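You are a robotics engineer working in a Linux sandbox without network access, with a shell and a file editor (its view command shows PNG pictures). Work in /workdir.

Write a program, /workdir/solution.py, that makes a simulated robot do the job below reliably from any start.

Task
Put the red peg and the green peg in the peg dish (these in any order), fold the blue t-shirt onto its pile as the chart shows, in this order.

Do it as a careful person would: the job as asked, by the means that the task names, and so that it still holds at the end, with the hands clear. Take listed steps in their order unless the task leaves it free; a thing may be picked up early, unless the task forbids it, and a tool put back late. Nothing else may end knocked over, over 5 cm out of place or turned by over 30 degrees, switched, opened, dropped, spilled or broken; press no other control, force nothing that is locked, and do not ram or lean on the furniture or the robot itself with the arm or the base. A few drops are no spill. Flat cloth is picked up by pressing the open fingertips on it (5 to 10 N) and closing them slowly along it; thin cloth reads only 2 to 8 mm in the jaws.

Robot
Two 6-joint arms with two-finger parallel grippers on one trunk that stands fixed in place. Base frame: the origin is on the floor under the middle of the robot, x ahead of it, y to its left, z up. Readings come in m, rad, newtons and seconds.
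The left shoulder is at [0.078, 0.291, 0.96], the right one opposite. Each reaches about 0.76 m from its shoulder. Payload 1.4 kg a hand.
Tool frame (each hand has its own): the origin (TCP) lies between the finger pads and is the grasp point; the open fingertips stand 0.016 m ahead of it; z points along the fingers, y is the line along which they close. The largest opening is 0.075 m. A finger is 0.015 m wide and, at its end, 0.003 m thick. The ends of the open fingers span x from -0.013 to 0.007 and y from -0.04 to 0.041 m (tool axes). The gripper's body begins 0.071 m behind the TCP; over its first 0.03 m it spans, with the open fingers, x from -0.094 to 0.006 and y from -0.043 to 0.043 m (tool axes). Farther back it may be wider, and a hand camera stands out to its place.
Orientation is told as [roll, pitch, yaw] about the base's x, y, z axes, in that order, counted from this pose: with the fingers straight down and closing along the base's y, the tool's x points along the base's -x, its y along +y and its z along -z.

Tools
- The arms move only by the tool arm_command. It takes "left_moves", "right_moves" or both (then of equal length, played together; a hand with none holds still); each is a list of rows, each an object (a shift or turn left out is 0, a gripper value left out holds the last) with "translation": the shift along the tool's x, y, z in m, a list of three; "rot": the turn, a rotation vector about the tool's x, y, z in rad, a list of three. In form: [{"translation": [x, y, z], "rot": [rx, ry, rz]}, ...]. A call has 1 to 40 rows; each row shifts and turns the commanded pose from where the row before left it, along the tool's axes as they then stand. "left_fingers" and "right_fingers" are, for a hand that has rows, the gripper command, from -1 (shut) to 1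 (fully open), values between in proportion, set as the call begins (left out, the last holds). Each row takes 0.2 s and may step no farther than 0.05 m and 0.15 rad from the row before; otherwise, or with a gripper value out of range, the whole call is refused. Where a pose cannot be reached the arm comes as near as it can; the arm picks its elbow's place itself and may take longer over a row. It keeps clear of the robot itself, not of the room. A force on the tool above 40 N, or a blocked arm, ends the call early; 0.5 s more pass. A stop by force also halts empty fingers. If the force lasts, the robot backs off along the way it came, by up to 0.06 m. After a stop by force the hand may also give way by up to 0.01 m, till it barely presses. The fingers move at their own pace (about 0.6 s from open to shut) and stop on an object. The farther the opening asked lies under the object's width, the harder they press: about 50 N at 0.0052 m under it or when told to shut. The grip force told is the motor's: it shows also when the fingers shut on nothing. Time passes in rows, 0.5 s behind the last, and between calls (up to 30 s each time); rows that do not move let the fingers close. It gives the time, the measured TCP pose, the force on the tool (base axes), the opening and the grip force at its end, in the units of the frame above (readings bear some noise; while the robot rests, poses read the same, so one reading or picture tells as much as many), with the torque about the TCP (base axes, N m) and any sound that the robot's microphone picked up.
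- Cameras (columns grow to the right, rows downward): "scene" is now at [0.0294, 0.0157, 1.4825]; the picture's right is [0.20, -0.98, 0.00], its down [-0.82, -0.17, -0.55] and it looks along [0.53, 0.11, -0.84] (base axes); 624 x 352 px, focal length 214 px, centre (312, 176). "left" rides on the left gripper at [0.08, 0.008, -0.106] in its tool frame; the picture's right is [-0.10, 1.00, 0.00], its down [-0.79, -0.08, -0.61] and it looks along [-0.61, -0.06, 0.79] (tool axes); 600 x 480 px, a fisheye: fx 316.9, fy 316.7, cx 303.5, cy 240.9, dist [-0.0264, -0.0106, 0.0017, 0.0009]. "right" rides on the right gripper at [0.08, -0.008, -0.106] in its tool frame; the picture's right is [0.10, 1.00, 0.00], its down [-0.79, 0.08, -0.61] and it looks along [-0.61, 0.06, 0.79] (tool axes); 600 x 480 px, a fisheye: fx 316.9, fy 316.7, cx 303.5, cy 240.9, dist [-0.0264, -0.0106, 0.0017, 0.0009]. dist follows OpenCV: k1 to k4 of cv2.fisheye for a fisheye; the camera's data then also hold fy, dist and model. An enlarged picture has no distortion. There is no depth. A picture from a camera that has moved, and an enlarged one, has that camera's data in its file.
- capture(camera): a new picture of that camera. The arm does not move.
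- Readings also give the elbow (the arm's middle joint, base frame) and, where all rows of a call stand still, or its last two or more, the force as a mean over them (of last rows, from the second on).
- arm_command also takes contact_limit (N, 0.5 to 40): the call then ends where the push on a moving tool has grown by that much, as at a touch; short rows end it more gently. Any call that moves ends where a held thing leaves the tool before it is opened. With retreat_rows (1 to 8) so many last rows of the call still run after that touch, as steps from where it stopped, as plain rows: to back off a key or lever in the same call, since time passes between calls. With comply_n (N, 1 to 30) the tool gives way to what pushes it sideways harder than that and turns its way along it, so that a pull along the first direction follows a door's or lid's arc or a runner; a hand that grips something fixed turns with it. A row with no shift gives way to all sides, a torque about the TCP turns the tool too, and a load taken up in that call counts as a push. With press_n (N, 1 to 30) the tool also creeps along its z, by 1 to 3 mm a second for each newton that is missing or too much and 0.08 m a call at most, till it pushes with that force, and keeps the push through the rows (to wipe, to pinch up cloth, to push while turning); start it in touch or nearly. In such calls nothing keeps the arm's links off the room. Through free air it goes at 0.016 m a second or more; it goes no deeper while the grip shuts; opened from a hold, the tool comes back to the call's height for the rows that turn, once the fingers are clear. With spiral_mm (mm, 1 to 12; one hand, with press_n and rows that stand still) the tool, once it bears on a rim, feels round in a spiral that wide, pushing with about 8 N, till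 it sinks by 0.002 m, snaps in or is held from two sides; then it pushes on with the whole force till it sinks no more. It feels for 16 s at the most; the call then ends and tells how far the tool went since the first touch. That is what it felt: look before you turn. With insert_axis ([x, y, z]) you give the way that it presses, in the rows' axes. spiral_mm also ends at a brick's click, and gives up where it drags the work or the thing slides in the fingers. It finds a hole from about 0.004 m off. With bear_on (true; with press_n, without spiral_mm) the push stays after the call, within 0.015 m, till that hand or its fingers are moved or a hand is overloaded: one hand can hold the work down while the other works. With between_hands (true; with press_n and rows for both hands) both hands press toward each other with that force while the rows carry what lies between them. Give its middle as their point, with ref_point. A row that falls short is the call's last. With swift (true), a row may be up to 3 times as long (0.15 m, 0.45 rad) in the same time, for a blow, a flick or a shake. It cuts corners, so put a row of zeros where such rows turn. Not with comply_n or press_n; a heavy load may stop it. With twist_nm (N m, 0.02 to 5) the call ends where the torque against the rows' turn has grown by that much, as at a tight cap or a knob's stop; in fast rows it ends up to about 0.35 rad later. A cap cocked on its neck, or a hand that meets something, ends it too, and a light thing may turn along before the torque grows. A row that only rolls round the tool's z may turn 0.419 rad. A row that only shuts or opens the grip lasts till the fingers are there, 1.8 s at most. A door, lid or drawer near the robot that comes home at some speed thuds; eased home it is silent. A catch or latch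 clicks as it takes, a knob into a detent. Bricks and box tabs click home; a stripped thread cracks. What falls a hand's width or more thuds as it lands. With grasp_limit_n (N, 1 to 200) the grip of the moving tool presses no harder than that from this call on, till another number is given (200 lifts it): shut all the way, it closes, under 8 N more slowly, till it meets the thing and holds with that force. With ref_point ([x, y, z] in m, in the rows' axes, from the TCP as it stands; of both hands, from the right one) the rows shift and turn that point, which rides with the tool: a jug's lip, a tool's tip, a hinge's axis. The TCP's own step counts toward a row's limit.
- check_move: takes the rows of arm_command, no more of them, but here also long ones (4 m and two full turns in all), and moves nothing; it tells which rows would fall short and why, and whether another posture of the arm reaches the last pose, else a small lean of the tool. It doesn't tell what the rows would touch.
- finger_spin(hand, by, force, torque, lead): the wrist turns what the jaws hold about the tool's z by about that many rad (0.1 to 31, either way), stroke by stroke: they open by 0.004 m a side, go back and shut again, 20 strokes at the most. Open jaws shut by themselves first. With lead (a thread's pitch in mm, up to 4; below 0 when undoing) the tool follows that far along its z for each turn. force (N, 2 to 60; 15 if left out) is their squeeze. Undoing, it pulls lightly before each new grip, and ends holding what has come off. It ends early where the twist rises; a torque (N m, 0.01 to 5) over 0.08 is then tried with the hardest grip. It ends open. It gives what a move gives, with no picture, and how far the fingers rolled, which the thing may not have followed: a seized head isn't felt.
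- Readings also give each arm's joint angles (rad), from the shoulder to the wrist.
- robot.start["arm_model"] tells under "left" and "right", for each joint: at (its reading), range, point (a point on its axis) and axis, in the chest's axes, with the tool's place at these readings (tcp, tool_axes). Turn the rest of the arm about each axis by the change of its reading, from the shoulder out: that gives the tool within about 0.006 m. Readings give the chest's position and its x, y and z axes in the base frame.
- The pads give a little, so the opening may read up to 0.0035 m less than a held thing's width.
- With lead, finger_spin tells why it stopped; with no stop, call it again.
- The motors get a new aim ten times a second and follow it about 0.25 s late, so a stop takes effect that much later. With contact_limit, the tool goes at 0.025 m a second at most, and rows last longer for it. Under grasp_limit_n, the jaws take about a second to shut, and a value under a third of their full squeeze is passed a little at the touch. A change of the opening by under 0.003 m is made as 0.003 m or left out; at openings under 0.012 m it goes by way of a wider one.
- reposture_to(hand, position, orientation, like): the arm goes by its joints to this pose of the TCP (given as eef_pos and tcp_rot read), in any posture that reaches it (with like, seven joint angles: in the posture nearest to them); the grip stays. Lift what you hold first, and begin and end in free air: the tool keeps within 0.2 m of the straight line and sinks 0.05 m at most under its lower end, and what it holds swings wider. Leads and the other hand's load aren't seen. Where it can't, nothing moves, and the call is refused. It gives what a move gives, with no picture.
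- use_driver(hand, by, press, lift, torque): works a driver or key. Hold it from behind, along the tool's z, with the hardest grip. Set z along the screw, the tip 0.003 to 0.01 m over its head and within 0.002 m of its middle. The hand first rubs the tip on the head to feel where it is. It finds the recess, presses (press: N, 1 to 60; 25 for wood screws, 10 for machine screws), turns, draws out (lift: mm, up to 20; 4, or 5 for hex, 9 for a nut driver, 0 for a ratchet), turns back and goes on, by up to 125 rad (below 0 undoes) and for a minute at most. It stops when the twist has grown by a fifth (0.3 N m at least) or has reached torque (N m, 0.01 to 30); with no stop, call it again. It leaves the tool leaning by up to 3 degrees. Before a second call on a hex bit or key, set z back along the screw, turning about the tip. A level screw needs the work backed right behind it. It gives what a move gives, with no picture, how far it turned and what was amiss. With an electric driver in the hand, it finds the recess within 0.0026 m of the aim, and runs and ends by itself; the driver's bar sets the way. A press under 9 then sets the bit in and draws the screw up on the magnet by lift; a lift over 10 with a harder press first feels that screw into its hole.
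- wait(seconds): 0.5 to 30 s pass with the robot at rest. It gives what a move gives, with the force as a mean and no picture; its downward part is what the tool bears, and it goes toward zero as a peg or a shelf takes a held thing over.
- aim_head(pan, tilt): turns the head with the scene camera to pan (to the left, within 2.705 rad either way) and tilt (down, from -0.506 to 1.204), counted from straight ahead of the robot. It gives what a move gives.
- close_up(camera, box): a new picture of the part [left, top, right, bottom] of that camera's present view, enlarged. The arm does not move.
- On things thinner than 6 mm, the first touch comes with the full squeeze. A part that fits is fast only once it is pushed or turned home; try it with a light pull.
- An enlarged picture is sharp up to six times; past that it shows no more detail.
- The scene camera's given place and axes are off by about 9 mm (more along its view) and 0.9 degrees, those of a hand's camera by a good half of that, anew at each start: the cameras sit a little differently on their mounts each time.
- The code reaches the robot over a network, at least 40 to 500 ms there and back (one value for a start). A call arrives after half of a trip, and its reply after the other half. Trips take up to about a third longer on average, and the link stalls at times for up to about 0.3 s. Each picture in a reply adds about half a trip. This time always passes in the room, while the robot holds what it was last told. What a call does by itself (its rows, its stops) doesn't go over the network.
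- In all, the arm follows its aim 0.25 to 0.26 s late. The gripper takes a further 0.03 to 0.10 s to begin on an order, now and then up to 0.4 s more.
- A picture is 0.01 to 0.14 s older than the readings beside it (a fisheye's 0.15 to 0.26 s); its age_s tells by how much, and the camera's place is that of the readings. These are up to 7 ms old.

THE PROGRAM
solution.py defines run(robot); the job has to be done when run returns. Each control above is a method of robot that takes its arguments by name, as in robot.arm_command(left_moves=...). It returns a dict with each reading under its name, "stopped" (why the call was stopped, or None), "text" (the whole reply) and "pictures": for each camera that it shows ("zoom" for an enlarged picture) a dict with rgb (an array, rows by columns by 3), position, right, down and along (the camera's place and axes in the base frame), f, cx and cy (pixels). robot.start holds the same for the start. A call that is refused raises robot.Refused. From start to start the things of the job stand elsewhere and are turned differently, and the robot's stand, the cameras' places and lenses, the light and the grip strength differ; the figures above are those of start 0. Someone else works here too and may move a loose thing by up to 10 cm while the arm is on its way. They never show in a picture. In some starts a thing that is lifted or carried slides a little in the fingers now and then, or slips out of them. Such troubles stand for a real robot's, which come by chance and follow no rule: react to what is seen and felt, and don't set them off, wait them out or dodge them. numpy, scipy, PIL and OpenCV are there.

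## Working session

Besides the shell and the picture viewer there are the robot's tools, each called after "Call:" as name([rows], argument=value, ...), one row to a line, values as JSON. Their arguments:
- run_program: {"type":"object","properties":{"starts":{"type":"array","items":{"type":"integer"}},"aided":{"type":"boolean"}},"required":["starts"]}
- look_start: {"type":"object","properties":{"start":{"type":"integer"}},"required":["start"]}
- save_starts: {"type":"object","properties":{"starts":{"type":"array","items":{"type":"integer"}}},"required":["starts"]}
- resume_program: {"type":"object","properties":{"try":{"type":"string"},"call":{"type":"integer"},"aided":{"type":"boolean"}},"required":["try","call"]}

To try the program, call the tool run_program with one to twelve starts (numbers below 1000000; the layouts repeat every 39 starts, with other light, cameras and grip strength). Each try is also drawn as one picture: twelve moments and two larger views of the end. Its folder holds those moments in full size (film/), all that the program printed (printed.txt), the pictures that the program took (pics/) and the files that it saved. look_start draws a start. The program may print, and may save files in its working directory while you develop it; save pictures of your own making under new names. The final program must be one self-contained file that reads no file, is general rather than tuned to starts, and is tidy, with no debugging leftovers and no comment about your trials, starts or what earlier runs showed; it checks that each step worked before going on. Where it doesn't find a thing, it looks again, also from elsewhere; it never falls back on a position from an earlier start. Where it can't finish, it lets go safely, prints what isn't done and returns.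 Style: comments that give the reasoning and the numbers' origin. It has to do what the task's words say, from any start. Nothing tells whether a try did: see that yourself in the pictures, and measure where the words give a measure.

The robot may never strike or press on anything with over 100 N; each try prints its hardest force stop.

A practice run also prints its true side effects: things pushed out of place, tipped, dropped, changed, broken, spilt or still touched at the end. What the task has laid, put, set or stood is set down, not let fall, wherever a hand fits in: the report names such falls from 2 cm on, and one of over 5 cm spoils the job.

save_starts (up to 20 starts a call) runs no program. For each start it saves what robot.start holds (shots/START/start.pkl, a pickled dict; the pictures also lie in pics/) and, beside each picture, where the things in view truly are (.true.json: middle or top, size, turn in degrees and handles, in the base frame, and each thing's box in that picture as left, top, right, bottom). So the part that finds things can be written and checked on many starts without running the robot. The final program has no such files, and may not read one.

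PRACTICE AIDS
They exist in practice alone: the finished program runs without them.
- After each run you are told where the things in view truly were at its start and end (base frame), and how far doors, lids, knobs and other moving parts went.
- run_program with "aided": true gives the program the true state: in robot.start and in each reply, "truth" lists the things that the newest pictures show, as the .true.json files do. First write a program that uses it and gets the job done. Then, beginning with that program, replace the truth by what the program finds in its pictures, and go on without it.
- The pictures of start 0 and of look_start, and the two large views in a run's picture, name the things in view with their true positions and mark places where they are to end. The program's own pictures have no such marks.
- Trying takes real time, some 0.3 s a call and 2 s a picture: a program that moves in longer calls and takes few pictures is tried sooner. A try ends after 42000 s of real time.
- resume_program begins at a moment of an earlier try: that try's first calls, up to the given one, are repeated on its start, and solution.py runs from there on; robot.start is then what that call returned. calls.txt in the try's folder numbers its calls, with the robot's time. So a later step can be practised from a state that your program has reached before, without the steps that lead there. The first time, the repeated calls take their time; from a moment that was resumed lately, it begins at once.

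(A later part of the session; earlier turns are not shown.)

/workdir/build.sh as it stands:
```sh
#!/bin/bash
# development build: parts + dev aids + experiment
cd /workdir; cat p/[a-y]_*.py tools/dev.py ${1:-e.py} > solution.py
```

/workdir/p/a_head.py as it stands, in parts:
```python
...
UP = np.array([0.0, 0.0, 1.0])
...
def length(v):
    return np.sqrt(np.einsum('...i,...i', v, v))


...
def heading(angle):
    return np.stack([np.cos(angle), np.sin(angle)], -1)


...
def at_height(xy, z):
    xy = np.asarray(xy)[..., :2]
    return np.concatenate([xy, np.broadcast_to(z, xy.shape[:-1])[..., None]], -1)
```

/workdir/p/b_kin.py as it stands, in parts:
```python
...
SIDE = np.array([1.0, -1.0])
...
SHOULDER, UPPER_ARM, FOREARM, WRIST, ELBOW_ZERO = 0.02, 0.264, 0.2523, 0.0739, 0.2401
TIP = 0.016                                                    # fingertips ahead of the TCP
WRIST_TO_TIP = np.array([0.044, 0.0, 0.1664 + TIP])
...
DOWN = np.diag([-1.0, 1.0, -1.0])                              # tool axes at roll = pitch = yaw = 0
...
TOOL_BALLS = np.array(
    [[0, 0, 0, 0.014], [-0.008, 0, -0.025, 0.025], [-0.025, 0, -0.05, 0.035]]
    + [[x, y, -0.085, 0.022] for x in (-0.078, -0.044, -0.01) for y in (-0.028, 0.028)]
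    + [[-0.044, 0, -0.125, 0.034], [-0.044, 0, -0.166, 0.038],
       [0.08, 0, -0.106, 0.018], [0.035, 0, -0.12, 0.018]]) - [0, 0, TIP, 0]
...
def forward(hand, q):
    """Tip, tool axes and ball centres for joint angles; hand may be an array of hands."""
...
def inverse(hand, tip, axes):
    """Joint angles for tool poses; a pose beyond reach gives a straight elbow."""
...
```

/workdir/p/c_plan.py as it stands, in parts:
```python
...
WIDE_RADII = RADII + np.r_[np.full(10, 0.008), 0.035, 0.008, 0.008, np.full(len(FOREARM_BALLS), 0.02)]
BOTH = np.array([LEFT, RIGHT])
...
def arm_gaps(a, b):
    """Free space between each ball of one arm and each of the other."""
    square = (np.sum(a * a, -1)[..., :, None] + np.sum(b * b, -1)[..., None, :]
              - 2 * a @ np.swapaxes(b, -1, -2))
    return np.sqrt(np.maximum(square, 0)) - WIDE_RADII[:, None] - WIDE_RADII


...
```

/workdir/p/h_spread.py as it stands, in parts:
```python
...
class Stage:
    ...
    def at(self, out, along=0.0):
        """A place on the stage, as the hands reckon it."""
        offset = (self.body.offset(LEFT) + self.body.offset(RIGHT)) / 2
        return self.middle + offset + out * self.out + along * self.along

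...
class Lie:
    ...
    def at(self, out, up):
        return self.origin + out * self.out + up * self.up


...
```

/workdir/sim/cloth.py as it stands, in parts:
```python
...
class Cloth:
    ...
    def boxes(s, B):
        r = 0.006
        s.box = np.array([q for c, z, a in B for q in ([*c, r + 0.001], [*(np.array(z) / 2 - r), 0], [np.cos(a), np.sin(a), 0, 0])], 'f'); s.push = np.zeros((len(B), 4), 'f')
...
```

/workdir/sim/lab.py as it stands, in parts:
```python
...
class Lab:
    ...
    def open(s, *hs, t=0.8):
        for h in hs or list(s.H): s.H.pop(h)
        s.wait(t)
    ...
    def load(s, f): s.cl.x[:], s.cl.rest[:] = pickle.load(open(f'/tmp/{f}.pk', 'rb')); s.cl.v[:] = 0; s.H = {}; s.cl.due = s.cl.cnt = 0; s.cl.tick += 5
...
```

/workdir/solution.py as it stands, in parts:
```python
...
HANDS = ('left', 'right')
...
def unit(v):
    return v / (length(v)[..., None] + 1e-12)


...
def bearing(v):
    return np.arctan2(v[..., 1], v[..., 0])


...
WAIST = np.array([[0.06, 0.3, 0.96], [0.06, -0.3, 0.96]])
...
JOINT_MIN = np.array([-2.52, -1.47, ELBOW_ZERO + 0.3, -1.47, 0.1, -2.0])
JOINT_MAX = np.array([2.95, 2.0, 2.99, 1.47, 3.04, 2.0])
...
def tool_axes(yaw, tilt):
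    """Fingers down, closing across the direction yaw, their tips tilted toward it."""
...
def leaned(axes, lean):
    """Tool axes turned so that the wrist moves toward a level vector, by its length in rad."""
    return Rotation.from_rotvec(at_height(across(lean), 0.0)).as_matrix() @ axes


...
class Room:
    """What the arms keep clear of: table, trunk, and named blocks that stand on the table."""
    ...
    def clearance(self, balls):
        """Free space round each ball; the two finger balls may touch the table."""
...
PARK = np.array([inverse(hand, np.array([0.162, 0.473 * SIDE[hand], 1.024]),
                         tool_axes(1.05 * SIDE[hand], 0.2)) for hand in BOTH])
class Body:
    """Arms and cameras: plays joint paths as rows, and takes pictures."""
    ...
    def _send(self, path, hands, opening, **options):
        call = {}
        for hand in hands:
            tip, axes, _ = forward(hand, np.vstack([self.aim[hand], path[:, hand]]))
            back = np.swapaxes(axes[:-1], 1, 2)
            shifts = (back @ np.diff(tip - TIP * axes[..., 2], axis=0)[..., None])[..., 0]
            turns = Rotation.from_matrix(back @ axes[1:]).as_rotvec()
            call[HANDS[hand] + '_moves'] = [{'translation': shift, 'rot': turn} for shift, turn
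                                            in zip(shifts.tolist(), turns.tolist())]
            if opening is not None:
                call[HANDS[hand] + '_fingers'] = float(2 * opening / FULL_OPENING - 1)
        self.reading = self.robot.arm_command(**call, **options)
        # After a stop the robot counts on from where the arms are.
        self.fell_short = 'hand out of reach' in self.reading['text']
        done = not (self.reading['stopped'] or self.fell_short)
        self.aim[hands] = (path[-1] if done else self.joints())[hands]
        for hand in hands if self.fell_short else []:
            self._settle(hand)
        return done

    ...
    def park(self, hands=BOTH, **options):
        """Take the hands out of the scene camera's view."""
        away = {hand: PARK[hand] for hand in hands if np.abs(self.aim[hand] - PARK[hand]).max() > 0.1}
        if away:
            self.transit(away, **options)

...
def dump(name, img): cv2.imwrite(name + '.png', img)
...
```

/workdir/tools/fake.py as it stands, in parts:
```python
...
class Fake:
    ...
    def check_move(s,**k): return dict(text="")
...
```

```bash
cd /workdir; cat > tools/gapfit3.py <<'EOF'
import sys,pickle; sys.path.insert(0,'/workdir/tools'); import prog, numpy as np
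from scipy.optimize import least_squares
G={}; prog.use(G,'e'); globals().update(G)
hit,ok=pickle.load(open('/tmp/gaps.pkl','rb'))
def Qp(h,p,r):
    ax=Rotation.from_euler('xyz',r).as_matrix()@DOWN; return inverse(h,np.array(p)+TIP*ax[:,2],ax)
new=np.array([[Qp(0,*l),Qp(1,*r)] for l,r in ((([0.3008, 0.0018, 0.8367],[0.01, -0.456, 0.49]),([0.4792, -0.0091, 0.8723],[0.044, -0.04, -0.78])),
 (([0.3058, 0.0027, 0.8331],[-0.024, -0.468, 0.555]),([0.4786, -0.0068, 0.8397],[0.005, 0.0, -0.81])),
 (([0.3524, 0.0268, 0.8412],[-0.246, -0.805, 0.712]),([0.4683, -0.0041, 0.829],[-0.079, 0.058, -1.061])),
 (([0.4184, -0.1244, 0.8413],[-0.248, -0.483, -0.735]),([0.2733, -0.0962, 0.8239],[-0.819, 0.811, 1.063])))])
def frames(h,q):
    tip,axes,balls=forward(h,q); e,w=balls[:,13],balls[:,17]
    out=at_height(heading(-SIDE[h]*q[:,0]),0.); y=np.cross(UP,out)
    link=lambda a:np.sin(a)[:,None]*out+np.cos(a)[:,None]*UP
    fz=link(q[:,1]+q[:,2]); lz=link(q[:,1]+q[:,2]+q[:,3]); uz=link(q[:,1]); ny=np.cross(axes[...,2],np.cross(y,lz)); s=SIDE[h]
    return [(tip,axes),(w,np.stack([np.cross(y,lz),y,lz],-1)),(w,np.stack([np.cross(y,fz),y,fz],-1)),(tip-axes@WRIST_TO_TIP,np.stack([np.cross(y,lz),ny,axes[...,2]],-1)),(e,np.stack([np.cross(y,uz),y,uz],-1))]
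old=lambda Q:arm_gaps(forward(0,Q[:,0])[2],forward(1,Q[:,1])[2]).min((1,2))
pc=lambda g:np.percentile(g,[0,5,25,50,75,90,97,100])
print(len(hit),len(ok),'old hit',pc(old(hit)),'ok',np.percentile(old(ok),[0,1,5]),'new',old(new))
ok=ok[old(ok)<0.04]; ok=ok[np.random.default_rng(0).permutation(len(ok))[:1500]]
Q=np.r_[hit,ok,new]; F=[frames(h,Q[:,h]) for h in BOTH]; n=len(hit)
def gaps(P,fr):
    B=[np.stack([F[h][f][0]+F[h][f][1]@p[:3] for p,f in zip(P,fr)],1) for h in BOTH]
    return length(B[0][:,:,None]-B[1][:,None])-P[:,3,None]-P[:,3]
gap=lambda P,fr:gaps(P,fr).min((1,2))
def fit(P0,fr,free,reg=0.03):
    def full(x): P=P0.copy(); P[free]=x; return P
    def res(x):
        g=gap(full(x),fr); return np.r_[g[:n]+0.003,np.minimum(g[n:-4],0)*0.5,reg*(x-P0[free])]
    r=least_squares(res,P0[free],max_nfev=25,loss='soft_l1',f_scale=0.01); return full(r.x),r.cost
def show(P,fr,c):
    g=gap(P,fr); print(round(c,4),'hit',pc(g[:n]),'ok',np.percentile(g[n:-4],[0,1,5]),'new',g[-4:]); 
if __name__=='__main__':
    T=np.c_[TOOL_BALLS[:,:3],WIDE_RADII[:13]]
    P=np.r_[T,[[0,0,0,.05],[0,0,-0.06,.05],[0,0,-0.12,.05],[0,0,-0.18,.05],[0,0,-0.245,.05],[0,0,0,.05],[0,0,0,0.05],[0.03,0,0,0.04],[-0.03,0,0,0.04]]]; fr=[0]*13+[2]*5+[4]+[3]*3
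    free=np.zeros(P.shape,bool); free[:,3]=True; show(P,fr,0)
    P1,c=fit(P,fr,free); show(P1,fr,c); print(P1[:,3])
    free[9:,[0,2]]=True; P2,c=fit(P1,fr,free); show(P2,fr,c); print(np.c_[fr,P2])
    g=gaps(P2,fr)[:n].reshape(n,-1).argmin(1); print(np.bincount(np.r_[g//len(P),g%len(P)]))
EOF
time OMP_NUM_THREADS=2 python tools/gapfit3.py
```

```text
227 7545 old hit [-0.053 -0.042 -0.032 -0.024 -0.015 -0.006  0.004  0.025] ok [-0.053 -0.039 -0.024] new [0.021 0.019 0.043 0.019]
0 hit [-0.053 -0.042 -0.032 -0.024 -0.015 -0.005  0.004  0.025] ok [-0.053 -0.045 -0.036] new [0.039 0.038 0.049 0.029]
0.0097 hit [-0.024 -0.015 -0.008 -0.004  0.004  0.013  0.03   0.051] ok [-0.019 -0.008 -0.002] new [0.048 0.046 0.068 0.014]
[ 0.022  0.009  0.027  0.017  0.009  0.021 -0.008  0.007  0.016 -0.05   0.066 -0.001 -0.008  0.044  0.049  0.067  0.05   0.05   0.05   0.05   0.04   0.037]
0.0083 hit [-0.023 -0.015 -0.008 -0.003  0.004  0.012  0.022  0.042] ok [-0.018 -0.009 -0.002] new [0.047 0.043 0.048 0.016]
[[ 0.     0.     0.    -0.016  0.024]
 [ 0.    -0.008  0.    -0.041  0.009]
 [ 0.    -0.025  0.    -0.066  0.029]
 [ 0.    -0.078 -0.028 -0.101  0.018]
 [ 0.    -0.078  0.028 -0.101  0.009]
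 [ 0.    -0.044 -0.028 -0.101  0.024]
 [ 0.    -0.044  0.028 -0.101 -0.008]
 [ 0.    -0.01  -0.028 -0.101  0.   ]
 [ 0.    -0.01   0.028 -0.101  0.013]
 [ 0.    -0.044  0.    -0.141 -0.05 ]
 [ 0.    -0.047  0.    -0.192  0.066]
 [ 0.     0.102  0.    -0.116  0.   ]
 [ 0.     0.037  0.    -0.137 -0.011]
 [ 2.    -0.013  0.     0.019  0.028]
 [ 2.    -0.     0.    -0.06   0.049]
 [ 2.    -0.004  0.    -0.125  0.064]
 [ 2.    -0.     0.    -0.18   0.05 ]
 [ 2.    -0.     0.    -0.245  0.05 ]
 [ 4.     0.     0.    -0.     0.05 ]
 [ 3.    -0.     0.    -0.     0.05 ]
 [ 3.     0.03   0.     0.     0.04 ]
 [ 3.    -0.15   0.    -0.023 -0.042]]
[  4   0   6  39  14   6   0   0   5   0 351  20   0   2   0   2   0   0   0   0   0   5]
real	0m25.581s
user	0m28.359s
sys	0m0.152s
```

```bash
cd /workdir; cat > e5.py <<'EOF'
CAP = 9
def cases(rg):
    room = Room(); count = {}
    cls = np.r_[0, 0, 0, [1] * 6, 2, 2, 3, 3, 4, 4, 5, 5, 6]
    while True:
        near = rg.integers(2); p = np.array([rg.uniform(0.28, 0.42), rg.uniform(-0.3, 0.3), rg.uniform(0.76, 0.95) if rg.random() < 0.7 else rg.uniform(0.9, 1.25)])
        tips = [None, None]; tips[near] = p; tips[1 - near] = p + at_height(rg.uniform(0.1, 0.22) * heading(rg.uniform(-0.3, 1.3) * SIDE[1 - near]), rg.normal() * 0.01)
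        q = []
        for h in BOTH:
            r = tips[h][:2] - WAIST[h, :2]
            lean = -unit(r) * np.clip((length(r) - 0.42) * 3.5, 0, 1.0) + rg.normal(size=2) * 0.2
            q.append(inverse(h, tips[h], leaned(tool_axes(bearing(r) + rg.uniform(-1.8, 1.8), 0.0), lean)))
        q = np.array(q)
        if (q < JOINT_MIN).any() or (q > JOINT_MAX).any(): continue
        sweep = np.tile(q, (160, 1, 1)); sweep[:, :, 0] += np.linspace(-0.7, 0.1, 160)[:, None]
        B = forward(BOTH, sweep)[2]; g = arm_gaps(B[:, 0], B[:, 1]); m = g.min((1, 2))
        if m[0] < 0.06 or m.min() > 0.0: continue
        a = np.argmax(m < 0.05); b = np.argmax(m < -0.05) or int(np.argmin(m)); k = np.argmax(m < 0.0)
        if b < a + 3 or room.clearance(B[:b + 1])[..., 2:].min() < 0.008: continue
        i, j = np.unravel_index(g[k].argmin(), g[k].shape); key = tuple(sorted((cls[i], cls[j])))
        if count.get(key, 0) > 6 + 0.13 * sum(count.values()): continue
        count[key] = count.get(key, 0) + 1
        go = np.linspace(PARK, sweep[0], 8)[1:]
        if room.clearance(forward(BOTH, go)[2])[..., 2:].min() < 0.004: continue
        yield np.concatenate([go, np.linspace(sweep[0], sweep[a], 5)[1:], np.linspace(sweep[a], sweep[b], 29)[1:]])
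def main(robot):
    body = Body(robot); body.park(); out = []
    for path in cases(np.random.default_rng(START)):
        call = {}
        for hand in BOTH:
            tip, axes, _ = forward(hand, np.vstack([body.aim[hand], path[:, hand]])); back = np.swapaxes(axes[:-1], 1, 2)
            shifts = (back @ np.diff(tip - TIP * axes[..., 2], axis=0)[..., None])[..., 0]; turns = Rotation.from_matrix(back @ axes[1:]).as_rotvec()
            call[HANDS[hand] + '_moves'] = [{'translation': s, 'rot': t} for s, t in zip(shifts.tolist(), turns.tolist())]
        try: t = robot.check_move(**call)['text']
        except robot.Refused as e: t = 'REF ' + str(e)
        out.append((path, t)); _pk.dump(out, open('G.pkl', 'wb'))
        if len(out) >= 220: break
EOF
./build.sh e5.py; mkdir -p /tmp/t1; cd /tmp/t1; python - <<'EOF'
import time
exec(open('/workdir/solution.py').read())
t=time.time(); c=cases(np.random.default_rng(0))
P=[next(c) for _ in range(60)]; print(time.time()-t,P[0].shape)
import collections
C=collections.Counter()
for p in P:
    B=forward(BOTH,p)[2]; g=arm_gaps(B[:,0],B[:,1]); k=np.argmax(g.min((1,2))<0); C[tuple(sorted(int(x) for x in np.unravel_index(g[k].argmin(),g[k].shape)))]+=1
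print(C)
EOF
```

```text
0.1850414276123047 (39, 2, 6)
Counter({(10, 10): 14, (4, 11): 5, (3, 10): 4, (4, 4): 4, (3, 11): 4, (7, 11): 4, (3, 3): 3, (4, 10): 3, (2, 11): 2, (10, 11): 2, (10, 15): 1, (11, 11): 1, (10, 14): 1, (4, 7): 1, (5, 8): 1, (8, 11): 1, (3, 4): 1, (5, 10): 1, (3, 8): 1, (3, 7): 1, (10, 17): 1, (3, 6): 1, (0, 11): 1, (2, 2): 1, (7, 10): 1})
```

```bash
cd /workdir; sed -i 's/> 6 + 0.13 \* sum/> 2 + 0.085 * sum/; s/rg.uniform(-0.3, 1.3) \* SIDE\[1 - near\]/rg.uniform(-0.8, 1.3) * SIDE[1 - near]/; s/rg.uniform(0.1, 0.22)/rg.uniform(0.1, 0.26)/' e5.py; ./build.sh e5.py; cd /tmp/t1; timeout 300 python - <<'EOF'
import time
exec(open('/workdir/solution.py').read())
t=time.time(); c=cases(np.random.default_rng(0))
P=[next(c) for _ in range(220)]; print(time.time()-t,P[0].shape)
import collections
C=collections.Counter()
for p in P:
    B=forward(BOTH,p)[2]; g=arm_gaps(B[:,0],B[:,1]); k=np.argmax(g.min((1,2))<0); C[tuple(sorted(int(x) for x in np.unravel_index(g[k].argmin(),g[k].shape)))]+=1
print(C)
EOF
```

```text
1.8892831802368164 (39, 2, 6)
Counter({(10, 10): 20, (10, 11): 20, (2, 11): 15, (10, 16): 13, (4, 10): 11, (15, 17): 11, (16, 17): 10, (3, 10): 9, (10, 15): 8, (2, 4): 8, (11, 11): 7, (2, 3): 7, (4, 4): 6, (4, 11): 6, (10, 14): 5, (7, 11): 5, (3, 4): 5, (3, 11): 5, (14, 17): 5, (10, 17): 4, (0, 11): 4, (8, 11): 3, (10, 13): 3, (3, 5): 2, (8, 10): 2, (3, 17): 2, (11, 17): 2, (7, 8): 2, (2, 10): 2, (13, 17): 2, (4, 7): 1, (5, 11): 1, (1, 11): 1, (3, 6): 1, (11, 16): 1, (2, 2): 1, (6, 11): 1, (5, 7): 1, (3, 3): 1, (4, 12): 1, (5, 8): 1, (4, 16): 1, (1, 1): 1, (17, 17): 1, (8, 8): 1, (7, 17): 1})
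```

Call:
run_program(starts=[19,20,21], aided=true)

```text
start 19: the program ran to its end; ended at 55 s after 221 calls; force stops 0; side effects: none; picture: runs/026_start19/film.png
truly, at the start (base frame, m): peg middle [0.386, 0.204, 0.748], turned 125.0 degrees; peg dish top [0.48, 0.33, 0.744], turned -90.0 degrees; peg middle [0.357, -0.207, 0.748], turned -14.0 degrees; blue t-shirt middle [0.456, 0.001, 0.766], its own corners (two of the hem, then the upper outer ends) [[0.471, -0.011, 0.741], [0.458, 0.055, 0.741], [0.45, 0.096, 0.745], [0.494, -0.09, 0.741]], the middle of its top edge [0.495, 0.11, 0.741], 24% lying open; folded blue t-shirt middle [0.475, -0.41, 0.771], turned -120.0 degrees; folded blue t-shirt middle [0.479, -0.418, 0.75], turned -122.0 degrees; peg dish middle [0.48, 0.33, 0.755], turned -90.0 degrees
truly, at the end (base frame, m): peg middle [0.386, 0.204, 0.748], turned 125.0 degrees; peg dish top [0.48, 0.33, 0.744], turned -90.0 degrees; peg middle [0.357, -0.207, 0.748], turned -14.0 degrees; blue t-shirt middle [0.456, 0.001, 0.766], its own corners (two of the hem, then the upper outer ends) [[0.471, -0.011, 0.741], [0.458, 0.055, 0.741], [0.45, 0.096, 0.745], [0.494, -0.09, 0.741]], the middle of its top edge [0.495, 0.11, 0.741], 24% lying open; folded blue t-shirt middle [0.475, -0.41, 0.771], turned -120.0 degrees; folded blue t-shirt middle [0.479, -0.418, 0.75], turned -122.0 degrees

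start 20: the program ran to its end; ended at 50 s after 221 calls; force stops 0; side effects: none; picture: runs/026_start20/film.png
truly, at the start (base frame, m): peg middle [0.34, 0.169, 0.748], turned 128.0 degrees; peg dish top [0.357, 0.332, 0.744], turned 127.0 degrees; peg middle [0.367, -0.409, 0.748], turned -99.0 degrees; blue t-shirt middle [0.457, -0.08, 0.766], its own corners (two of the hem, then the upper outer ends) [[0.473, -0.091, 0.741], [0.453, -0.027, 0.741], [0.44, 0.013, 0.745], [0.505, -0.167, 0.741]], the middle of its top edge [0.483, 0.032, 0.741], 24% lying open; peg dish middle [0.357, 0.332, 0.755], turned 127.0 degrees
truly, at the end (base frame, m): peg middle [0.34, 0.169, 0.748], turned 128.0 degrees; peg dish top [0.357, 0.332, 0.744], turned 127.0 degrees; peg middle [0.367, -0.409, 0.748], turned -99.0 degrees; blue t-shirt middle [0.457, -0.08, 0.766], its own corners (two of the hem, then the upper outer ends) [[0.473, -0.091, 0.741], [0.453, -0.027, 0.741], [0.44, 0.013, 0.745], [0.505, -0.167, 0.741]], the middle of its top edge [0.483, 0.032, 0.741], 24% lying open; peg dish middle [0.357, 0.332, 0.755], turned 127.0 degrees

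start 21: the program ran to its end; ended at 18 s after 221 calls; force stops 0; side effects: none; picture: runs/026_start21/film.png
truly, at the start (base frame, m): peg middle [0.413, 0.565, 0.748], turned -106.0 degrees; peg dish top [0.34, 0.39, 0.744], turned -169.0 degrees; peg middle [0.237, -0.082, 0.748], turned 1.0 degrees; blue t-shirt middle [0.365, 0.131, 0.766], its own corners (two of the hem, then the upper outer ends) [[0.383, 0.125, 0.741], [0.347, 0.181, 0.741], [0.323, 0.216, 0.745], [0.434, 0.061, 0.741]], the middle of its top edge [0.359, 0.246, 0.741], 24% lying open; folded blue t-shirt middle [0.464, -0.096, 0.771], turned -92.0 degrees; peg dish middle [0.34, 0.39, 0.755], turned -169.0 degrees; folded blue t-shirt middle [0.474, -0.107, 0.75], turned -95.0 degrees
truly, at the end (base frame, m): peg middle [0.413, 0.565, 0.748], turned -106.0 degrees; peg dish top [0.34, 0.39, 0.744], turned -169.0 degrees; peg middle [0.237, -0.082, 0.748], turned 1.0 degrees; blue t-shirt middle [0.365, 0.131, 0.766], its own corners (two of the hem, then the upper outer ends) [[0.383, 0.125, 0.741], [0.347, 0.181, 0.741], [0.323, 0.216, 0.745], [0.434, 0.061, 0.741]], the middle of its top edge [0.359, 0.246, 0.741], 24% lying open; peg dish middle [0.34, 0.39, 0.755], turned -169.0 degrees
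```

```bash
cd /workdir; cat > /tmp/mk.py <<'EOF'
import sys,glob,pickle,re; sys.path.insert(0,'/workdir/tools'); import prog, numpy as np
prog.use(globals(),'e')
hit=[];ok=[];other={}
for fn in glob.glob('/workdir/runs/026*/G.pkl'):
    for path,t in pickle.load(open(fn,'rb')):
        m=re.findall(r"\(row (\d+): ([^;]*);",t)
        if not m:
            if 'every row' in t: ok+=list(path[11:]); other['ok']=other.get('ok',0)+1
            else: print(t[:200])
            continue
        r,why=min((int(a),b) for a,b in m)
        if r<=11: other['early '+why]=other.get('early '+why,0)+1
        ok+=list(path[10:r-1])
        if 'other arm' in why and r>11: hit.append(path[r-1])
        else: other[why]=other.get(why,0)+1
hit=np.array(hit); ok=np.array(ok); print(len(hit),len(ok),other)
h0,o0=pickle.load(open('/tmp/gaps.pkl','rb')); pickle.dump((hit,ok,h0,o0),open('/workdir/sim/gaps2.pkl','wb'))
g=arm_gaps(forward(0,hit[:,0])[2],forward(1,hit[:,1])[2]); v=g.min((1,2)); import collections; D=collections.defaultdict(list)
for k in range(len(v)): D[tuple(sorted(int(x) for x in np.unravel_index(g[k].argmin(),g[k].shape)))].append(v[k])
for k in sorted(D): print(k,len(D[k]),np.percentile(D[k],[0,50,100]).round(3))
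EOF
python /tmp/mk.py
```

```text
179 16638 {'ok': 481}
(1, 2) 1 [-0.001 -0.001 -0.001]
(1, 4) 1 [-0.043 -0.043 -0.043]
(1, 10) 1 [-0.017 -0.017 -0.017]
(1, 11) 3 [-0.043 -0.033 -0.028]
(1, 12) 2 [-0.043 -0.033 -0.022]
(2, 3) 1 [-0.015 -0.015 -0.015]
(2, 10) 1 [-0.025 -0.025 -0.025]
(2, 11) 7 [-0.04  -0.024  0.006]
(2, 12) 1 [-0.039 -0.039 -0.039]
(3, 3) 1 [-0.01 -0.01 -0.01]
(3, 4) 1 [-0.026 -0.026 -0.026]
(3, 6) 1 [-0.019 -0.019 -0.019]
(3, 7) 2 [-0.044 -0.027 -0.01 ]
(3, 8) 1 [-0.035 -0.035 -0.035]
(3, 10) 9 [-0.032 -0.023  0.006]
(3, 11) 3 [-0.021 -0.012  0.005]
(3, 12) 2 [-0.034 -0.029 -0.023]
(3, 14) 1 [-0.002 -0.002 -0.002]
(3, 17) 3 [-0.011 -0.008  0.001]
(4, 10) 5 [-0.034 -0.028  0.005]
(4, 11) 6 [-0.024 -0.007  0.023]
(4, 13) 1 [-0.002 -0.002 -0.002]
(4, 17) 2 [-0.011 -0.007 -0.003]
(6, 7) 1 [-0.021 -0.021 -0.021]
(6, 10) 1 [-0.004 -0.004 -0.004]
(7, 10) 1 [0.004 0.004 0.004]
(7, 11) 2 [-0.034 -0.015  0.003]
(7, 12) 1 [-0.046 -0.046 -0.046]
(9, 11) 2 [-0.039 -0.037 -0.036]
(10, 10) 12 [-0.024 -0.002  0.011]
(10, 11) 6 [-0.035 -0.019 -0.   ]
(10, 14) 20 [-0.034 -0.012  0.01 ]
(10, 15) 10 [-0.025 -0.016 -0.005]
(10, 16) 28 [-0.013 -0.002  0.009]
(10, 17) 9 [0.006 0.01  0.012]
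(13, 17) 2 [-0.016 -0.008  0.001]
(14, 17) 8 [-0.045 -0.028 -0.004]
(15, 17) 8 [-0.052 -0.039 -0.008]
(16, 17) 10 [-0.043 -0.011  0.011]
(17, 17) 2 [-0.024 -0.011  0.002]
```

```bash
cd /workdir; cat > tools/gapfit4.py <<'EOF'
import sys,pickle; sys.path.insert(0,'/workdir/tools'); import prog, numpy as np
from scipy.optimize import minimize
G={}; prog.use(G,'e'); globals().update(G)
hit,ok,h0,o0=pickle.load(open('/workdir/sim/gaps2.pkl','rb'))
def Qp(h,p,r):
    ax=Rotation.from_euler('xyz',r).as_matrix()@DOWN; return inverse(h,np.array(p)+TIP*ax[:,2],ax)
new=np.array([[Qp(0,*l),Qp(1,*r)] for l,r in ((([0.310, 0.0027, 0.826],[0, -0.45, 0.55]),([0.478, -0.0068, 0.828],[0.0, 0.0, -0.92])),
 (([0.4184, -0.1244, 0.8413],[-0.248, -0.483, -0.735]),([0.2733, -0.0962, 0.8239],[-0.819, 0.811, 1.063])))])
def frames(h,q):
    tip,axes,balls=forward(h,q); e,w=balls[:,-5],balls[:,-1]
    out=at_height(heading(-SIDE[h]*q[:,0]),0.); y=np.cross(UP,out)
    link=lambda a:np.sin(a)[:,None]*out+np.cos(a)[:,None]*UP
    fz=link(q[:,1]+q[:,2]-ELBOW_ZERO); lz=link(q[:,1]+q[:,2]+q[:,3]); ny=np.cross(axes[...,2],np.cross(y,lz))
    F=[(tip,axes),(w,np.stack([np.cross(y,lz),y,lz],-1)),(w,np.stack([np.cross(y,fz),y,fz],-1)),(tip-axes@WRIST_TO_TIP,np.stack([np.cross(ny,axes[...,2]),ny,axes[...,2]],-1))]
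    return np.stack([f[0] for f in F],1),np.stack([f[1] for f in F],1)
old=lambda Q:arm_gaps(forward(0,Q[:,0])[2],forward(1,Q[:,1])[2]).min((1,2))
pc=lambda g:np.percentile(g,[0,5,25,50,75,90,97,100])
hit=np.r_[hit,h0]; ok=np.r_[ok[::2],o0]; ok=ok[old(ok)<0.015]; ok=ok[np.random.default_rng(0).permutation(len(ok))[:3500]]
Q=np.r_[hit,ok,new]; F=[frames(h,Q[:,h]) for h in BOTH]; n=len(hit); N=len(Q)
print(n,len(ok),'old hit',pc(old(hit)),'ok',np.percentile(old(ok),[0,1,5,25]),'new',old(new))
def gap(P,fr,grad=False,T=0.002):
    B=[F[h][0][:,fr]+np.einsum('nkij,kj->nki',F[h][1][:,fr],P[:,:3]) for h in BOTH]
    D=np.sqrt(np.maximum((B[0]**2).sum(-1)[:,:,None]+(B[1]**2).sum(-1)[:,None]-2*B[0]@np.swapaxes(B[1],1,2),1e-9)); g=(D-P[:,3,None]-P[:,3]).reshape(N,-1)
    k=g.argmin(1); v=g[np.arange(N),k]; i,j=k//len(P),k%len(P)
    if not grad: return v,i,j
    u=unit(B[0][np.arange(N),i]-B[1][np.arange(N),j]); fr=np.array(fr)
    return v,i,j,np.c_[np.einsum('ni,nij->nj',u,F[0][1][np.arange(N),fr[i]]),-np.ones(N)],np.c_[-np.einsum('ni,nij->nj',u,F[1][1][np.arange(N),fr[j]]),-np.ones(N)]
def fit(P0,fr,free,it=150,reg=0.003):
    def f(x):
        P=P0.copy(); P[free]=x/100; v,i,j,a,b=gap(P,fr,True); r=np.r_[v[:n]+0.002,np.minimum(v[n:-2],0),0,0]; w=np.r_[np.where(r[:n]>0,2,1),np.full(N-n,0.4)]
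        s=np.sqrt(1+(r/0.006)**2); c=(w*(s-1)).sum(); d=w*r/0.006**2/s; Gd=np.zeros(P.shape); np.add.at(Gd,i,d[:,None]*a); np.add.at(Gd,j,d[:,None]*b)
        dx=(P-P0)[free]; return c+reg*(dx**2).sum()/0.006**2,(Gd[free]+2*reg*dx/0.006**2)/100
    r=minimize(f,P0[free]*100,jac=True,method='L-BFGS-B',options=dict(maxiter=it)); P=P0.copy(); P[free]=r.x/100; return P,r.fun
def show(P,fr,c):
    g,i,j=gap(P,fr); print(round(c,1),'hit',pc(g[:n]),'ok',np.percentile(g[n:-2],[0,1,5]),'new',g[-2:],i[-2:],j[-2:],flush=True); return np.bincount(np.r_[i[:n],j[:n]],minlength=len(P))
if __name__=='__main__':
    P=np.r_[np.c_[TOOL_BALLS[:,:3],WIDE_RADII[:13]-0.008],[[0,0,-0.063*k,.05] for k in range(5)]]; fr=[0]*13+[2]*5
    free=np.zeros(P.shape,bool); free[:,3]=True
    P,c=fit(P,fr,free); show(P,fr,c); print(P[:,3])
    P,c=fit(P,fr,np.ones(P.shape,bool)); show(P,fr,c); rg=np.random.default_rng(0)
    for it in range(6):
        best=None
        for t in range(5):
            f=[0,0,1,3,3][t]; p=np.r_[rg.normal(size=3)*[0.04,0.015,0.03]+([-0.01,0,-0.12] if f==0 else 0),0.025]
            r=fit(np.vstack([P,p]),fr+[f],np.ones((len(P)+1,4),bool),40)
            if best is None or r[1]<best[1]: best=(*r,f)
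        P,c=best[:2]; fr=fr+[best[2]]; cnt=show(P,fr,c)
    print(np.c_[fr,P,cnt]); pickle.dump((P,fr),open('/tmp/balls.pkl','wb'))
EOF
time OMP_NUM_THREADS=2 python tools/gapfit4.py
```

```text
406 3500 old hit [-0.053 -0.043 -0.029 -0.021 -0.008  0.003  0.011  0.025] ok [-0.053 -0.051 -0.045 -0.026] new [0.018 0.019]
1225.8 hit [-0.034 -0.015 -0.006  0.     0.009  0.019  0.029  0.056] ok [-0.051 -0.035 -0.023] new [0.028 0.024] [10 16] [16 14]
[ 0.001  0.016  0.006  0.017  0.009 -0.006  0.015  0.007  0.014  0.028  0.064  0.004  0.003  0.019  0.068  0.042  0.061  0.046]
1020.4 hit [-0.028 -0.013 -0.004 -0.     0.006  0.015  0.022  0.051] ok [-0.051 -0.036 -0.021] new [0.023 0.04 ] [10 16] [16 16]
823.4 hit [-0.025 -0.012 -0.005 -0.     0.004  0.009  0.015  0.037] ok [-0.058 -0.037 -0.02 ] new [0.02 0.04] [18 16] [16 16]
721.3 hit [-0.018 -0.01  -0.004 -0.     0.004  0.008  0.012  0.027] ok [-0.061 -0.036 -0.019] new [0.025 0.008] [18 16] [16 16]
713.9 hit [-0.018 -0.01  -0.004 -0.     0.004  0.008  0.012  0.027] ok [-0.06  -0.036 -0.019] new [0.025 0.008] [18 16] [16 16]
695.6 hit [-0.018 -0.01  -0.004 -0.     0.004  0.008  0.012  0.028] ok [-0.059 -0.035 -0.018] new [0.025 0.009] [18 16] [16 16]
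649.5 hit [-0.017 -0.01  -0.004 -0.     0.003  0.008  0.013  0.034] ok [-0.064 -0.034 -0.016] new [ 0.025 -0.013] [18 16] [16 16]
483.0 hit [-0.02  -0.012 -0.005 -0.     0.003  0.008  0.014  0.032] ok [-0.04 -0.02 -0.01] new [ 0.012 -0.007] [ 3 16] [12 16]
[[  0.      0.018  -0.028   0.004   0.012   3.   ]
 [  0.      0.006  -0.01   -0.049   0.003   3.   ]
 [  0.     -0.025  -0.003  -0.059   0.01   10.   ]
 [  0.     -0.126  -0.063  -0.1     0.01   67.   ]
 [  0.     -0.114   0.067  -0.102   0.006  38.   ]
 [  0.     -0.036  -0.037  -0.098  -0.002   3.   ]
 [  0.     -0.073   0.048  -0.071   0.008  22.   ]
 [  0.     -0.05   -0.042  -0.13    0.015  37.   ]
 [  0.      0.005   0.     -0.112   0.012  24.   ]
 [  0.     -0.048   0.006  -0.114   0.013  21.   ]
 [  0.     -0.061   0.01   -0.173   0.019  52.   ]
 [  0.      0.094  -0.007  -0.095   0.01   23.   ]
 [  0.      0.046  -0.023  -0.151   0.015  39.   ]
 [  2.      0.004   0.001  -0.004   0.01    0.   ]
 [  2.      0.017  -0.002  -0.005   0.025  74.   ]
 [  2.      0.001  -0.001  -0.08    0.015  24.   ]
 [  2.     -0.065  -0.     -0.212   0.071  35.   ]
 [  2.     -0.022   0.004  -0.246   0.022   0.   ]
 [  3.     -0.102  -0.     -0.024   0.016 192.   ]
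 [  3.      0.052   0.005  -0.049   0.008  13.   ]
 [  3.      0.052   0.026   0.018   0.007   5.   ]
 [  0.     -0.045   0.063  -0.06   -0.001   3.   ]
 [  3.     -0.114  -0.008   0.03    0.008  97.   ]
 [  1.     -0.045  -0.     -0.02    0.019  27.   ]]
real	0m49.412s
user	1m25.819s
sys	0m8.675s
```

```bash
cd /workdir; cat > tools/gapfit5.py <<'EOF'
import sys; sys.path.insert(0,'/workdir/tools')
import gapfit4 as g4; from gapfit4 import *
def frames(h,q):
    tip,axes,balls=forward(h,q); e,w=balls[:,-5],balls[:,-1]
    out=at_height(heading(-SIDE[h]*q[:,0]),0.); y=np.cross(UP,out)
    link=lambda a:np.sin(a)[:,None]*out+np.cos(a)[:,None]*UP
    fz=link(q[:,1]+q[:,2]); lz=link(q[:,1]+q[:,2]+q[:,3]); ny=np.cross(axes[...,2],np.cross(y,lz))
    F=[(tip,axes),(w,np.stack([np.cross(y,lz),y,lz],-1)),(w,np.stack([np.cross(y,fz),y,fz],-1)),(tip-axes@WRIST_TO_TIP,np.stack([np.cross(ny,axes[...,2]),ny,axes[...,2]],-1))]
    return np.stack([f[0] for f in F],1).astype('f4'),np.stack([f[1] for f in F],1).astype('f4')
keep=np.r_[np.arange(n),n+np.argsort(old(ok))[:3500:2],N-2,N-1]; Q=Q[keep]; N=len(Q); F=[frames(h,Q[:,h]) for h in BOTH]
U=np.array([u for u in itertools.product(*[np.linspace(0,1,5)]*3) if sum(x in (0,1) for x in u)>=2],'f4')
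def gap(P,fr,grad=False):
    P=P.astype('f4'); K=len(P); best=np.full(N,9.0); out=np.zeros((N,2,6)); idx=np.zeros((N,2),int); A=np.arange(N)
    C=[F[h][0][:,fr]+np.einsum('nkij,kj->nki',F[h][1][:,fr],(P[:,:3]+P[:,3:])/2) for h in BOTH]; R=length(P[:,3:]-P[:,:3])/2
    for a in BOTH:
        b=1-a
        for i in range(K):
            loc=P[i,:3]+U*(P[i,3:]-P[i,:3])
            for j in range(K):
                s=np.flatnonzero(length(C[a][:,i]-C[b][:,j])-R[i]-R[j]<np.minimum(best,0.1))
                if not len(s): continue
                Ra,Rb=F[a][1][s,fr[i]],F[b][1][s,fr[j]]; M=np.swapaxes(Rb,1,2)@Ra; t=np.einsum('nji,nj->ni',Rb,F[a][0][s,fr[i]]-F[b][0][s,fr[j]])
                p=loc@np.swapaxes(M,1,2)+t[:,None]; d=p-np.clip(p,P[j,:3],P[j,3:]); D=length(d); k=D.argmin(1); r=np.arange(len(s)); v=D[r,k]; m=v<best[s]
                u=unit(d[r,k]); ua=np.einsum('nij,ni->nj',M,u)
                best[s[m]]=v[m]; idx[s[m]]=i,j
                out[s[m],0]=np.c_[ua*(1-U[k]),ua*U[k]][m]; out[s[m],1]=np.c_[-np.minimum(u,0),-np.maximum(u,0)][m]
    return np.minimum(best,0.15),idx,out
def fit(P0,m0,fr,it=60,reg=0.004):
    def f(x):
        P=x[:-1].reshape(-1,6)/100; v,idx,g=gap(P,fr); v=v-x[-1]/100; r=np.r_[v[:n]+0.002,np.minimum(v[n:-2],0),0,0]; w=np.r_[np.ones(n),np.full(N-n,0.5)]
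        s=np.sqrt(1+(r/0.004)**2); c=(w*(s-1)).sum(); d=w*r/0.004**2/s; Gd=np.zeros(P.shape); np.add.at(Gd,idx[:,0],d[:,None]*g[:,0]); np.add.at(Gd,idx[:,1],d[:,None]*g[:,1])
        dx=P-P0; return c+reg*(dx**2).sum()/0.004**2,np.r_[(Gd+2*reg*dx/0.004**2).ravel(),-d.sum()]/100
    r=minimize(f,np.r_[P0.ravel(),m0]*100,jac=True,method='L-BFGS-B',options=dict(maxiter=it)); return r.x[:-1].reshape(-1,6)/100,r.x[-1]/100,r.fun
if __name__=='__main__':
    P=np.array([[-0.03,-0.02,-0.085,0.005,0.02,0],[-0.1,-0.045,-0.125,0.006,0.045,-0.087],[0.02,-0.012,-0.135,0.09,0.012,-0.11],[-0.075,-0.03,-0.17,-0.015,0.03,-0.125],
      [-0.1,-0.03,-0.03,0.03,0.03,0.03],[-0.04,-0.03,-0.03,0.03,0.03,0.1],[-0.03,-0.03,-0.2,0.03,0.03,0.03],[-0.03,-0.04,-0.28,0.09,0.04,-0.17]]); fr=[0,0,0,0,3,1,2,2]
    P,m,c=fit(P,0.025,fr); v,idx,_=gap(P,fr); v-=m
    print(c,'margin',m,'hit',pc(v[:n]),'ok',np.percentile(v[n:-2],[0,1,5]),'new',v[-2:],idx[-2:]); print(np.c_[fr,P,np.bincount(idx[:n].ravel(),minlength=len(P))]); pickle.dump((P,m,fr),open('/tmp/boxes.pkl','wb'))
EOF
time OMP_NUM_THREADS=2 python tools/gapfit5.py
```

```text
406 3500 old hit [-0.053 -0.043 -0.029 -0.021 -0.008  0.003  0.011  0.025] ok [-0.053 -0.051 -0.045 -0.026] new [0.018 0.019]
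29.004829727615896 margin 0.0008490968534077547 hit [-0.001 -0.001 -0.001 -0.001 -0.001 -0.001 -0.001 -0.   ] ok [-0.001 -0.001 -0.001] new [-0.001  0.016] [[4 7]
 [7 6]]
[[  0.     -0.03   -0.02   -0.085   0.005   0.018   0.001  30.   ]
 [  0.     -0.11   -0.05   -0.124   0.004   0.044  -0.081 286.   ]
 [  0.      0.02   -0.009  -0.137   0.081   0.007  -0.115  43.   ]
 [  0.     -0.075  -0.03   -0.17   -0.015   0.03   -0.125  28.   ]
 [  3.     -0.107  -0.035  -0.037   0.029   0.031   0.043 303.   ]
 [  1.     -0.043  -0.041  -0.027   0.029   0.031   0.101  64.   ]
 [  2.     -0.03   -0.029  -0.2     0.033   0.034   0.03   29.   ]
 [  2.     -0.03   -0.04   -0.28    0.09    0.041  -0.171  29.   ]]
real	0m9.840s
user	0m14.951s
sys	0m0.251s
```

```bash
cd /workdir; python - <<'EOF'
s=open('tools/gapfit5.py').read()
s=s.replace("D=length(d); k=D.argmin(1)","ex=np.concatenate([P[j,:3]-p,p-P[j,3:]],-1); D=length(d)+np.minimum(ex.max(-1),0); k=D.argmin(1)")
s=s.replace("u=unit(d[r,k]); ua","u=np.where((v>0)[:,None],unit(d[r,k]),np.r_[-np.eye(3),np.eye(3)][ex[r,k].argmax(-1)]); ua")
s=s.replace("P,m,c=fit(P,0.025,fr)","P[:,:3]+=0.006; P[:,3:]-=0.006; P,m,c=fit(P,0.02,fr,120,0.002)")
open('tools/gapfit5.py','w').write(s)
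EOF
time OMP_NUM_THREADS=2 python tools/gapfit5.py
```

```text
406 3500 old hit [-0.053 -0.043 -0.029 -0.021 -0.008  0.003  0.011  0.025] ok [-0.053 -0.051 -0.045 -0.026] new [0.018 0.019]
68.34842788494741 margin -0.026674377957703718 hit [-0.005 -0.002 -0.001 -0.001 -0.     0.001  0.003  0.014] ok [-0.005 -0.002 -0.002] new [0.011 0.017] [[4 7]
 [2 1]]
[[  0.     -0.032  -0.021  -0.085  -0.002   0.024  -0.001   6.   ]
 [  0.     -0.158  -0.073  -0.143   0.001   0.077  -0.087 175.   ]
 [  0.      0.029  -0.028  -0.158   0.121   0.012  -0.095  34.   ]
 [  0.     -0.077  -0.029  -0.162  -0.025   0.023  -0.134  14.   ]
 [  3.     -0.127  -0.023  -0.068   0.038   0.033   0.1   331.   ]
 [  1.     -0.065  -0.004  -0.036   0.038   0.014   0.096  14.   ]
 [  2.     -0.039  -0.075  -0.191   0.02    0.089   0.062 214.   ]
 [  2.     -0.024  -0.031  -0.276   0.082   0.037  -0.181  24.   ]]
real	0m51.849s
user	1m2.575s
sys	0m0.241s
```

```bash
cd /workdir; sed -i 's/.ravel(),-d.sum()\]/.ravel(),0]/; s/P,m,c=fit(P,0.02,fr,120,0.002)/P,m,c=fit(P,float(sys.argv[1]),fr,150,0.002)/' tools/gapfit5.py; (OMP_NUM_THREADS=1 python tools/gapfit5.py 0.015 > /tmp/o1 &  OMP_NUM_THREADS=1 python tools/gapfit5.py 0.003 > /tmp/o2; wait); cat /tmp/o1 /tmp/o2
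```

```text
406 3500 old hit [-0.053 -0.043 -0.029 -0.021 -0.008  0.003  0.011  0.025] ok [-0.053 -0.051 -0.045 -0.026] new [0.018 0.019]
834.9885015602209 margin 0.015 hit [-0.023 -0.012 -0.004 -0.     0.005  0.012  0.018  0.04 ] ok [-0.028 -0.027 -0.017] new [0.02  0.046] [[7 4]
 [7 6]]
[[  0.      0.011   0.017  -0.067  -0.035  -0.016  -0.014  27.   ]
 [  0.     -0.087  -0.036  -0.046  -0.017   0.023  -0.158 129.   ]
 [  0.      0.033   0.02   -0.1     0.049  -0.027  -0.154  80.   ]
 [  0.     -0.053  -0.014  -0.167  -0.027   0.014  -0.145   5.   ]
 [  3.     -0.084  -0.019  -0.022   0.026   0.02   -0.001 358.   ]
 [  1.      0.007  -0.038  -0.018   0.024   0.003   0.088  67.   ]
 [  2.     -0.009  -0.028  -0.193   0.018   0.036   0.032 114.   ]
 [  2.     -0.024  -0.024  -0.274   0.065   0.052  -0.189  32.   ]]
406 3500 old hit [-0.053 -0.043 -0.029 -0.021 -0.008  0.003  0.011  0.025] ok [-0.053 -0.051 -0.045 -0.026] new [0.018 0.019]
163.4853469206889 margin 0.003 hit [-0.003 -0.003 -0.003 -0.002 -0.002 -0.     0.002  0.025] ok [-0.003 -0.003 -0.003] new [-0.003  0.001] [[0 2]
 [1 2]]
[[  0.      0.017  -0.009  -0.095  -0.097   0.017  -0.016  64.   ]
 [  0.     -0.138  -0.102   0.05    0.037   0.079  -0.201 246.   ]
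 [  0.      0.005   0.135  -0.2     0.13   -0.102  -0.093 154.   ]
 [  0.     -0.023   0.027  -0.132  -0.057  -0.005  -0.215  43.   ]
 [  3.     -0.072   0.014  -0.024   0.041  -0.046  -0.058  98.   ]
 [  1.     -0.005   0.005  -0.053   0.033  -0.028   0.109  36.   ]
 [  2.      0.053  -0.102  -0.193   0.051   0.06    0.073 171.   ]
 [  2.     -0.024  -0.024  -0.271  -0.03    0.079  -0.225   0.   ]]
```

```bash
cd /workdir; python - <<'EOF'
s=open('tools/gapfit5.py').read()
a=s.index("    r=minimize(f,"); b=s.index("if __name__")
s=s[:a]+'''    x=np.r_[P0.ravel(),m0]*100; m1=0; m2=0
    for k in range(it):
        c,g=f(x); m1=0.8*m1+0.2*g; m2=0.97*m2+0.03*g*g; x-=0.15*min(1,2*(1-k/it))*m1/(np.sqrt(m2/(1-0.97**(k+1)))+1)
        P=x[:-1].reshape(-1,6); mid=(P[:,:3]+P[:,3:])/2; P[:,:3]=np.minimum(P[:,:3],mid); P[:,3:]=np.maximum(P[:,3:],mid)
    return x[:-1].reshape(-1,6)/100,m0,c
'''+s[b:]
s=s.replace("fr,150,0.002","fr,200,0.002")
open('tools/gapfit5.py','w').write(s)
EOF
(OMP_NUM_THREADS=1 python tools/gapfit5.py 0.012 > /tmp/o1 &  OMP_NUM_THREADS=1 python tools/gapfit5.py 0.03 > /tmp/o2; wait); cat /tmp/o1 /tmp/o2
```

```text
406 3500 old hit [-0.053 -0.043 -0.029 -0.021 -0.008  0.003  0.011  0.025] ok [-0.053 -0.051 -0.045 -0.026] new [0.018 0.019]
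724.2109159608918 margin 0.012 hit [-0.017 -0.01  -0.004 -0.     0.005  0.011  0.018  0.034] ok [-0.029 -0.023 -0.015] new [0.026 0.038] [[7 4]
 [7 6]]
[[  0.     -0.017  -0.036  -0.082  -0.017   0.003  -0.013  13.   ]
 [  0.     -0.088  -0.039  -0.108  -0.007   0.033  -0.108  86.   ]
 [  0.      0.006  -0.     -0.124   0.088  -0.     -0.124  43.   ]
 [  0.     -0.071  -0.02   -0.171  -0.018   0.023  -0.147  30.   ]
 [  3.     -0.081  -0.024  -0.022   0.024   0.02    0.013 409.   ]
 [  1.     -0.013  -0.039  -0.028   0.027  -0.017   0.083  98.   ]
 [  2.      0.021  -0.032  -0.218   0.023   0.043   0.034 105.   ]
 [  2.     -0.024  -0.035  -0.265   0.066   0.072  -0.196  28.   ]]
406 3500 old hit [-0.053 -0.043 -0.029 -0.021 -0.008  0.003  0.011  0.025] ok [-0.053 -0.051 -0.045 -0.026] new [0.018 0.019]
872.9586429607892 margin 0.03 hit [-0.023 -0.009 -0.003  0.     0.004  0.012  0.022  0.044] ok [-0.042 -0.031 -0.021] new [0.022 0.029] [[7 4]
 [7 7]]
[[  0.     -0.022   0.004  -0.059  -0.022   0.008  -0.032  11.   ]
 [  0.     -0.078  -0.018  -0.096  -0.037  -0.011  -0.096  48.   ]
 [  0.      0.06    0.003  -0.136   0.06    0.003  -0.136  47.   ]
 [  0.     -0.06   -0.004  -0.158  -0.044   0.014  -0.154  12.   ]
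 [  3.     -0.076  -0.012  -0.015   0.018   0.015   0.014 486.   ]
 [  1.     -0.009  -0.035  -0.007   0.024   0.002   0.017  82.   ]
 [  2.      0.015  -0.02   -0.213   0.018   0.032   0.03   93.   ]
 [  2.     -0.024  -0.035  -0.276   0.057   0.061  -0.195  33.   ]]
```

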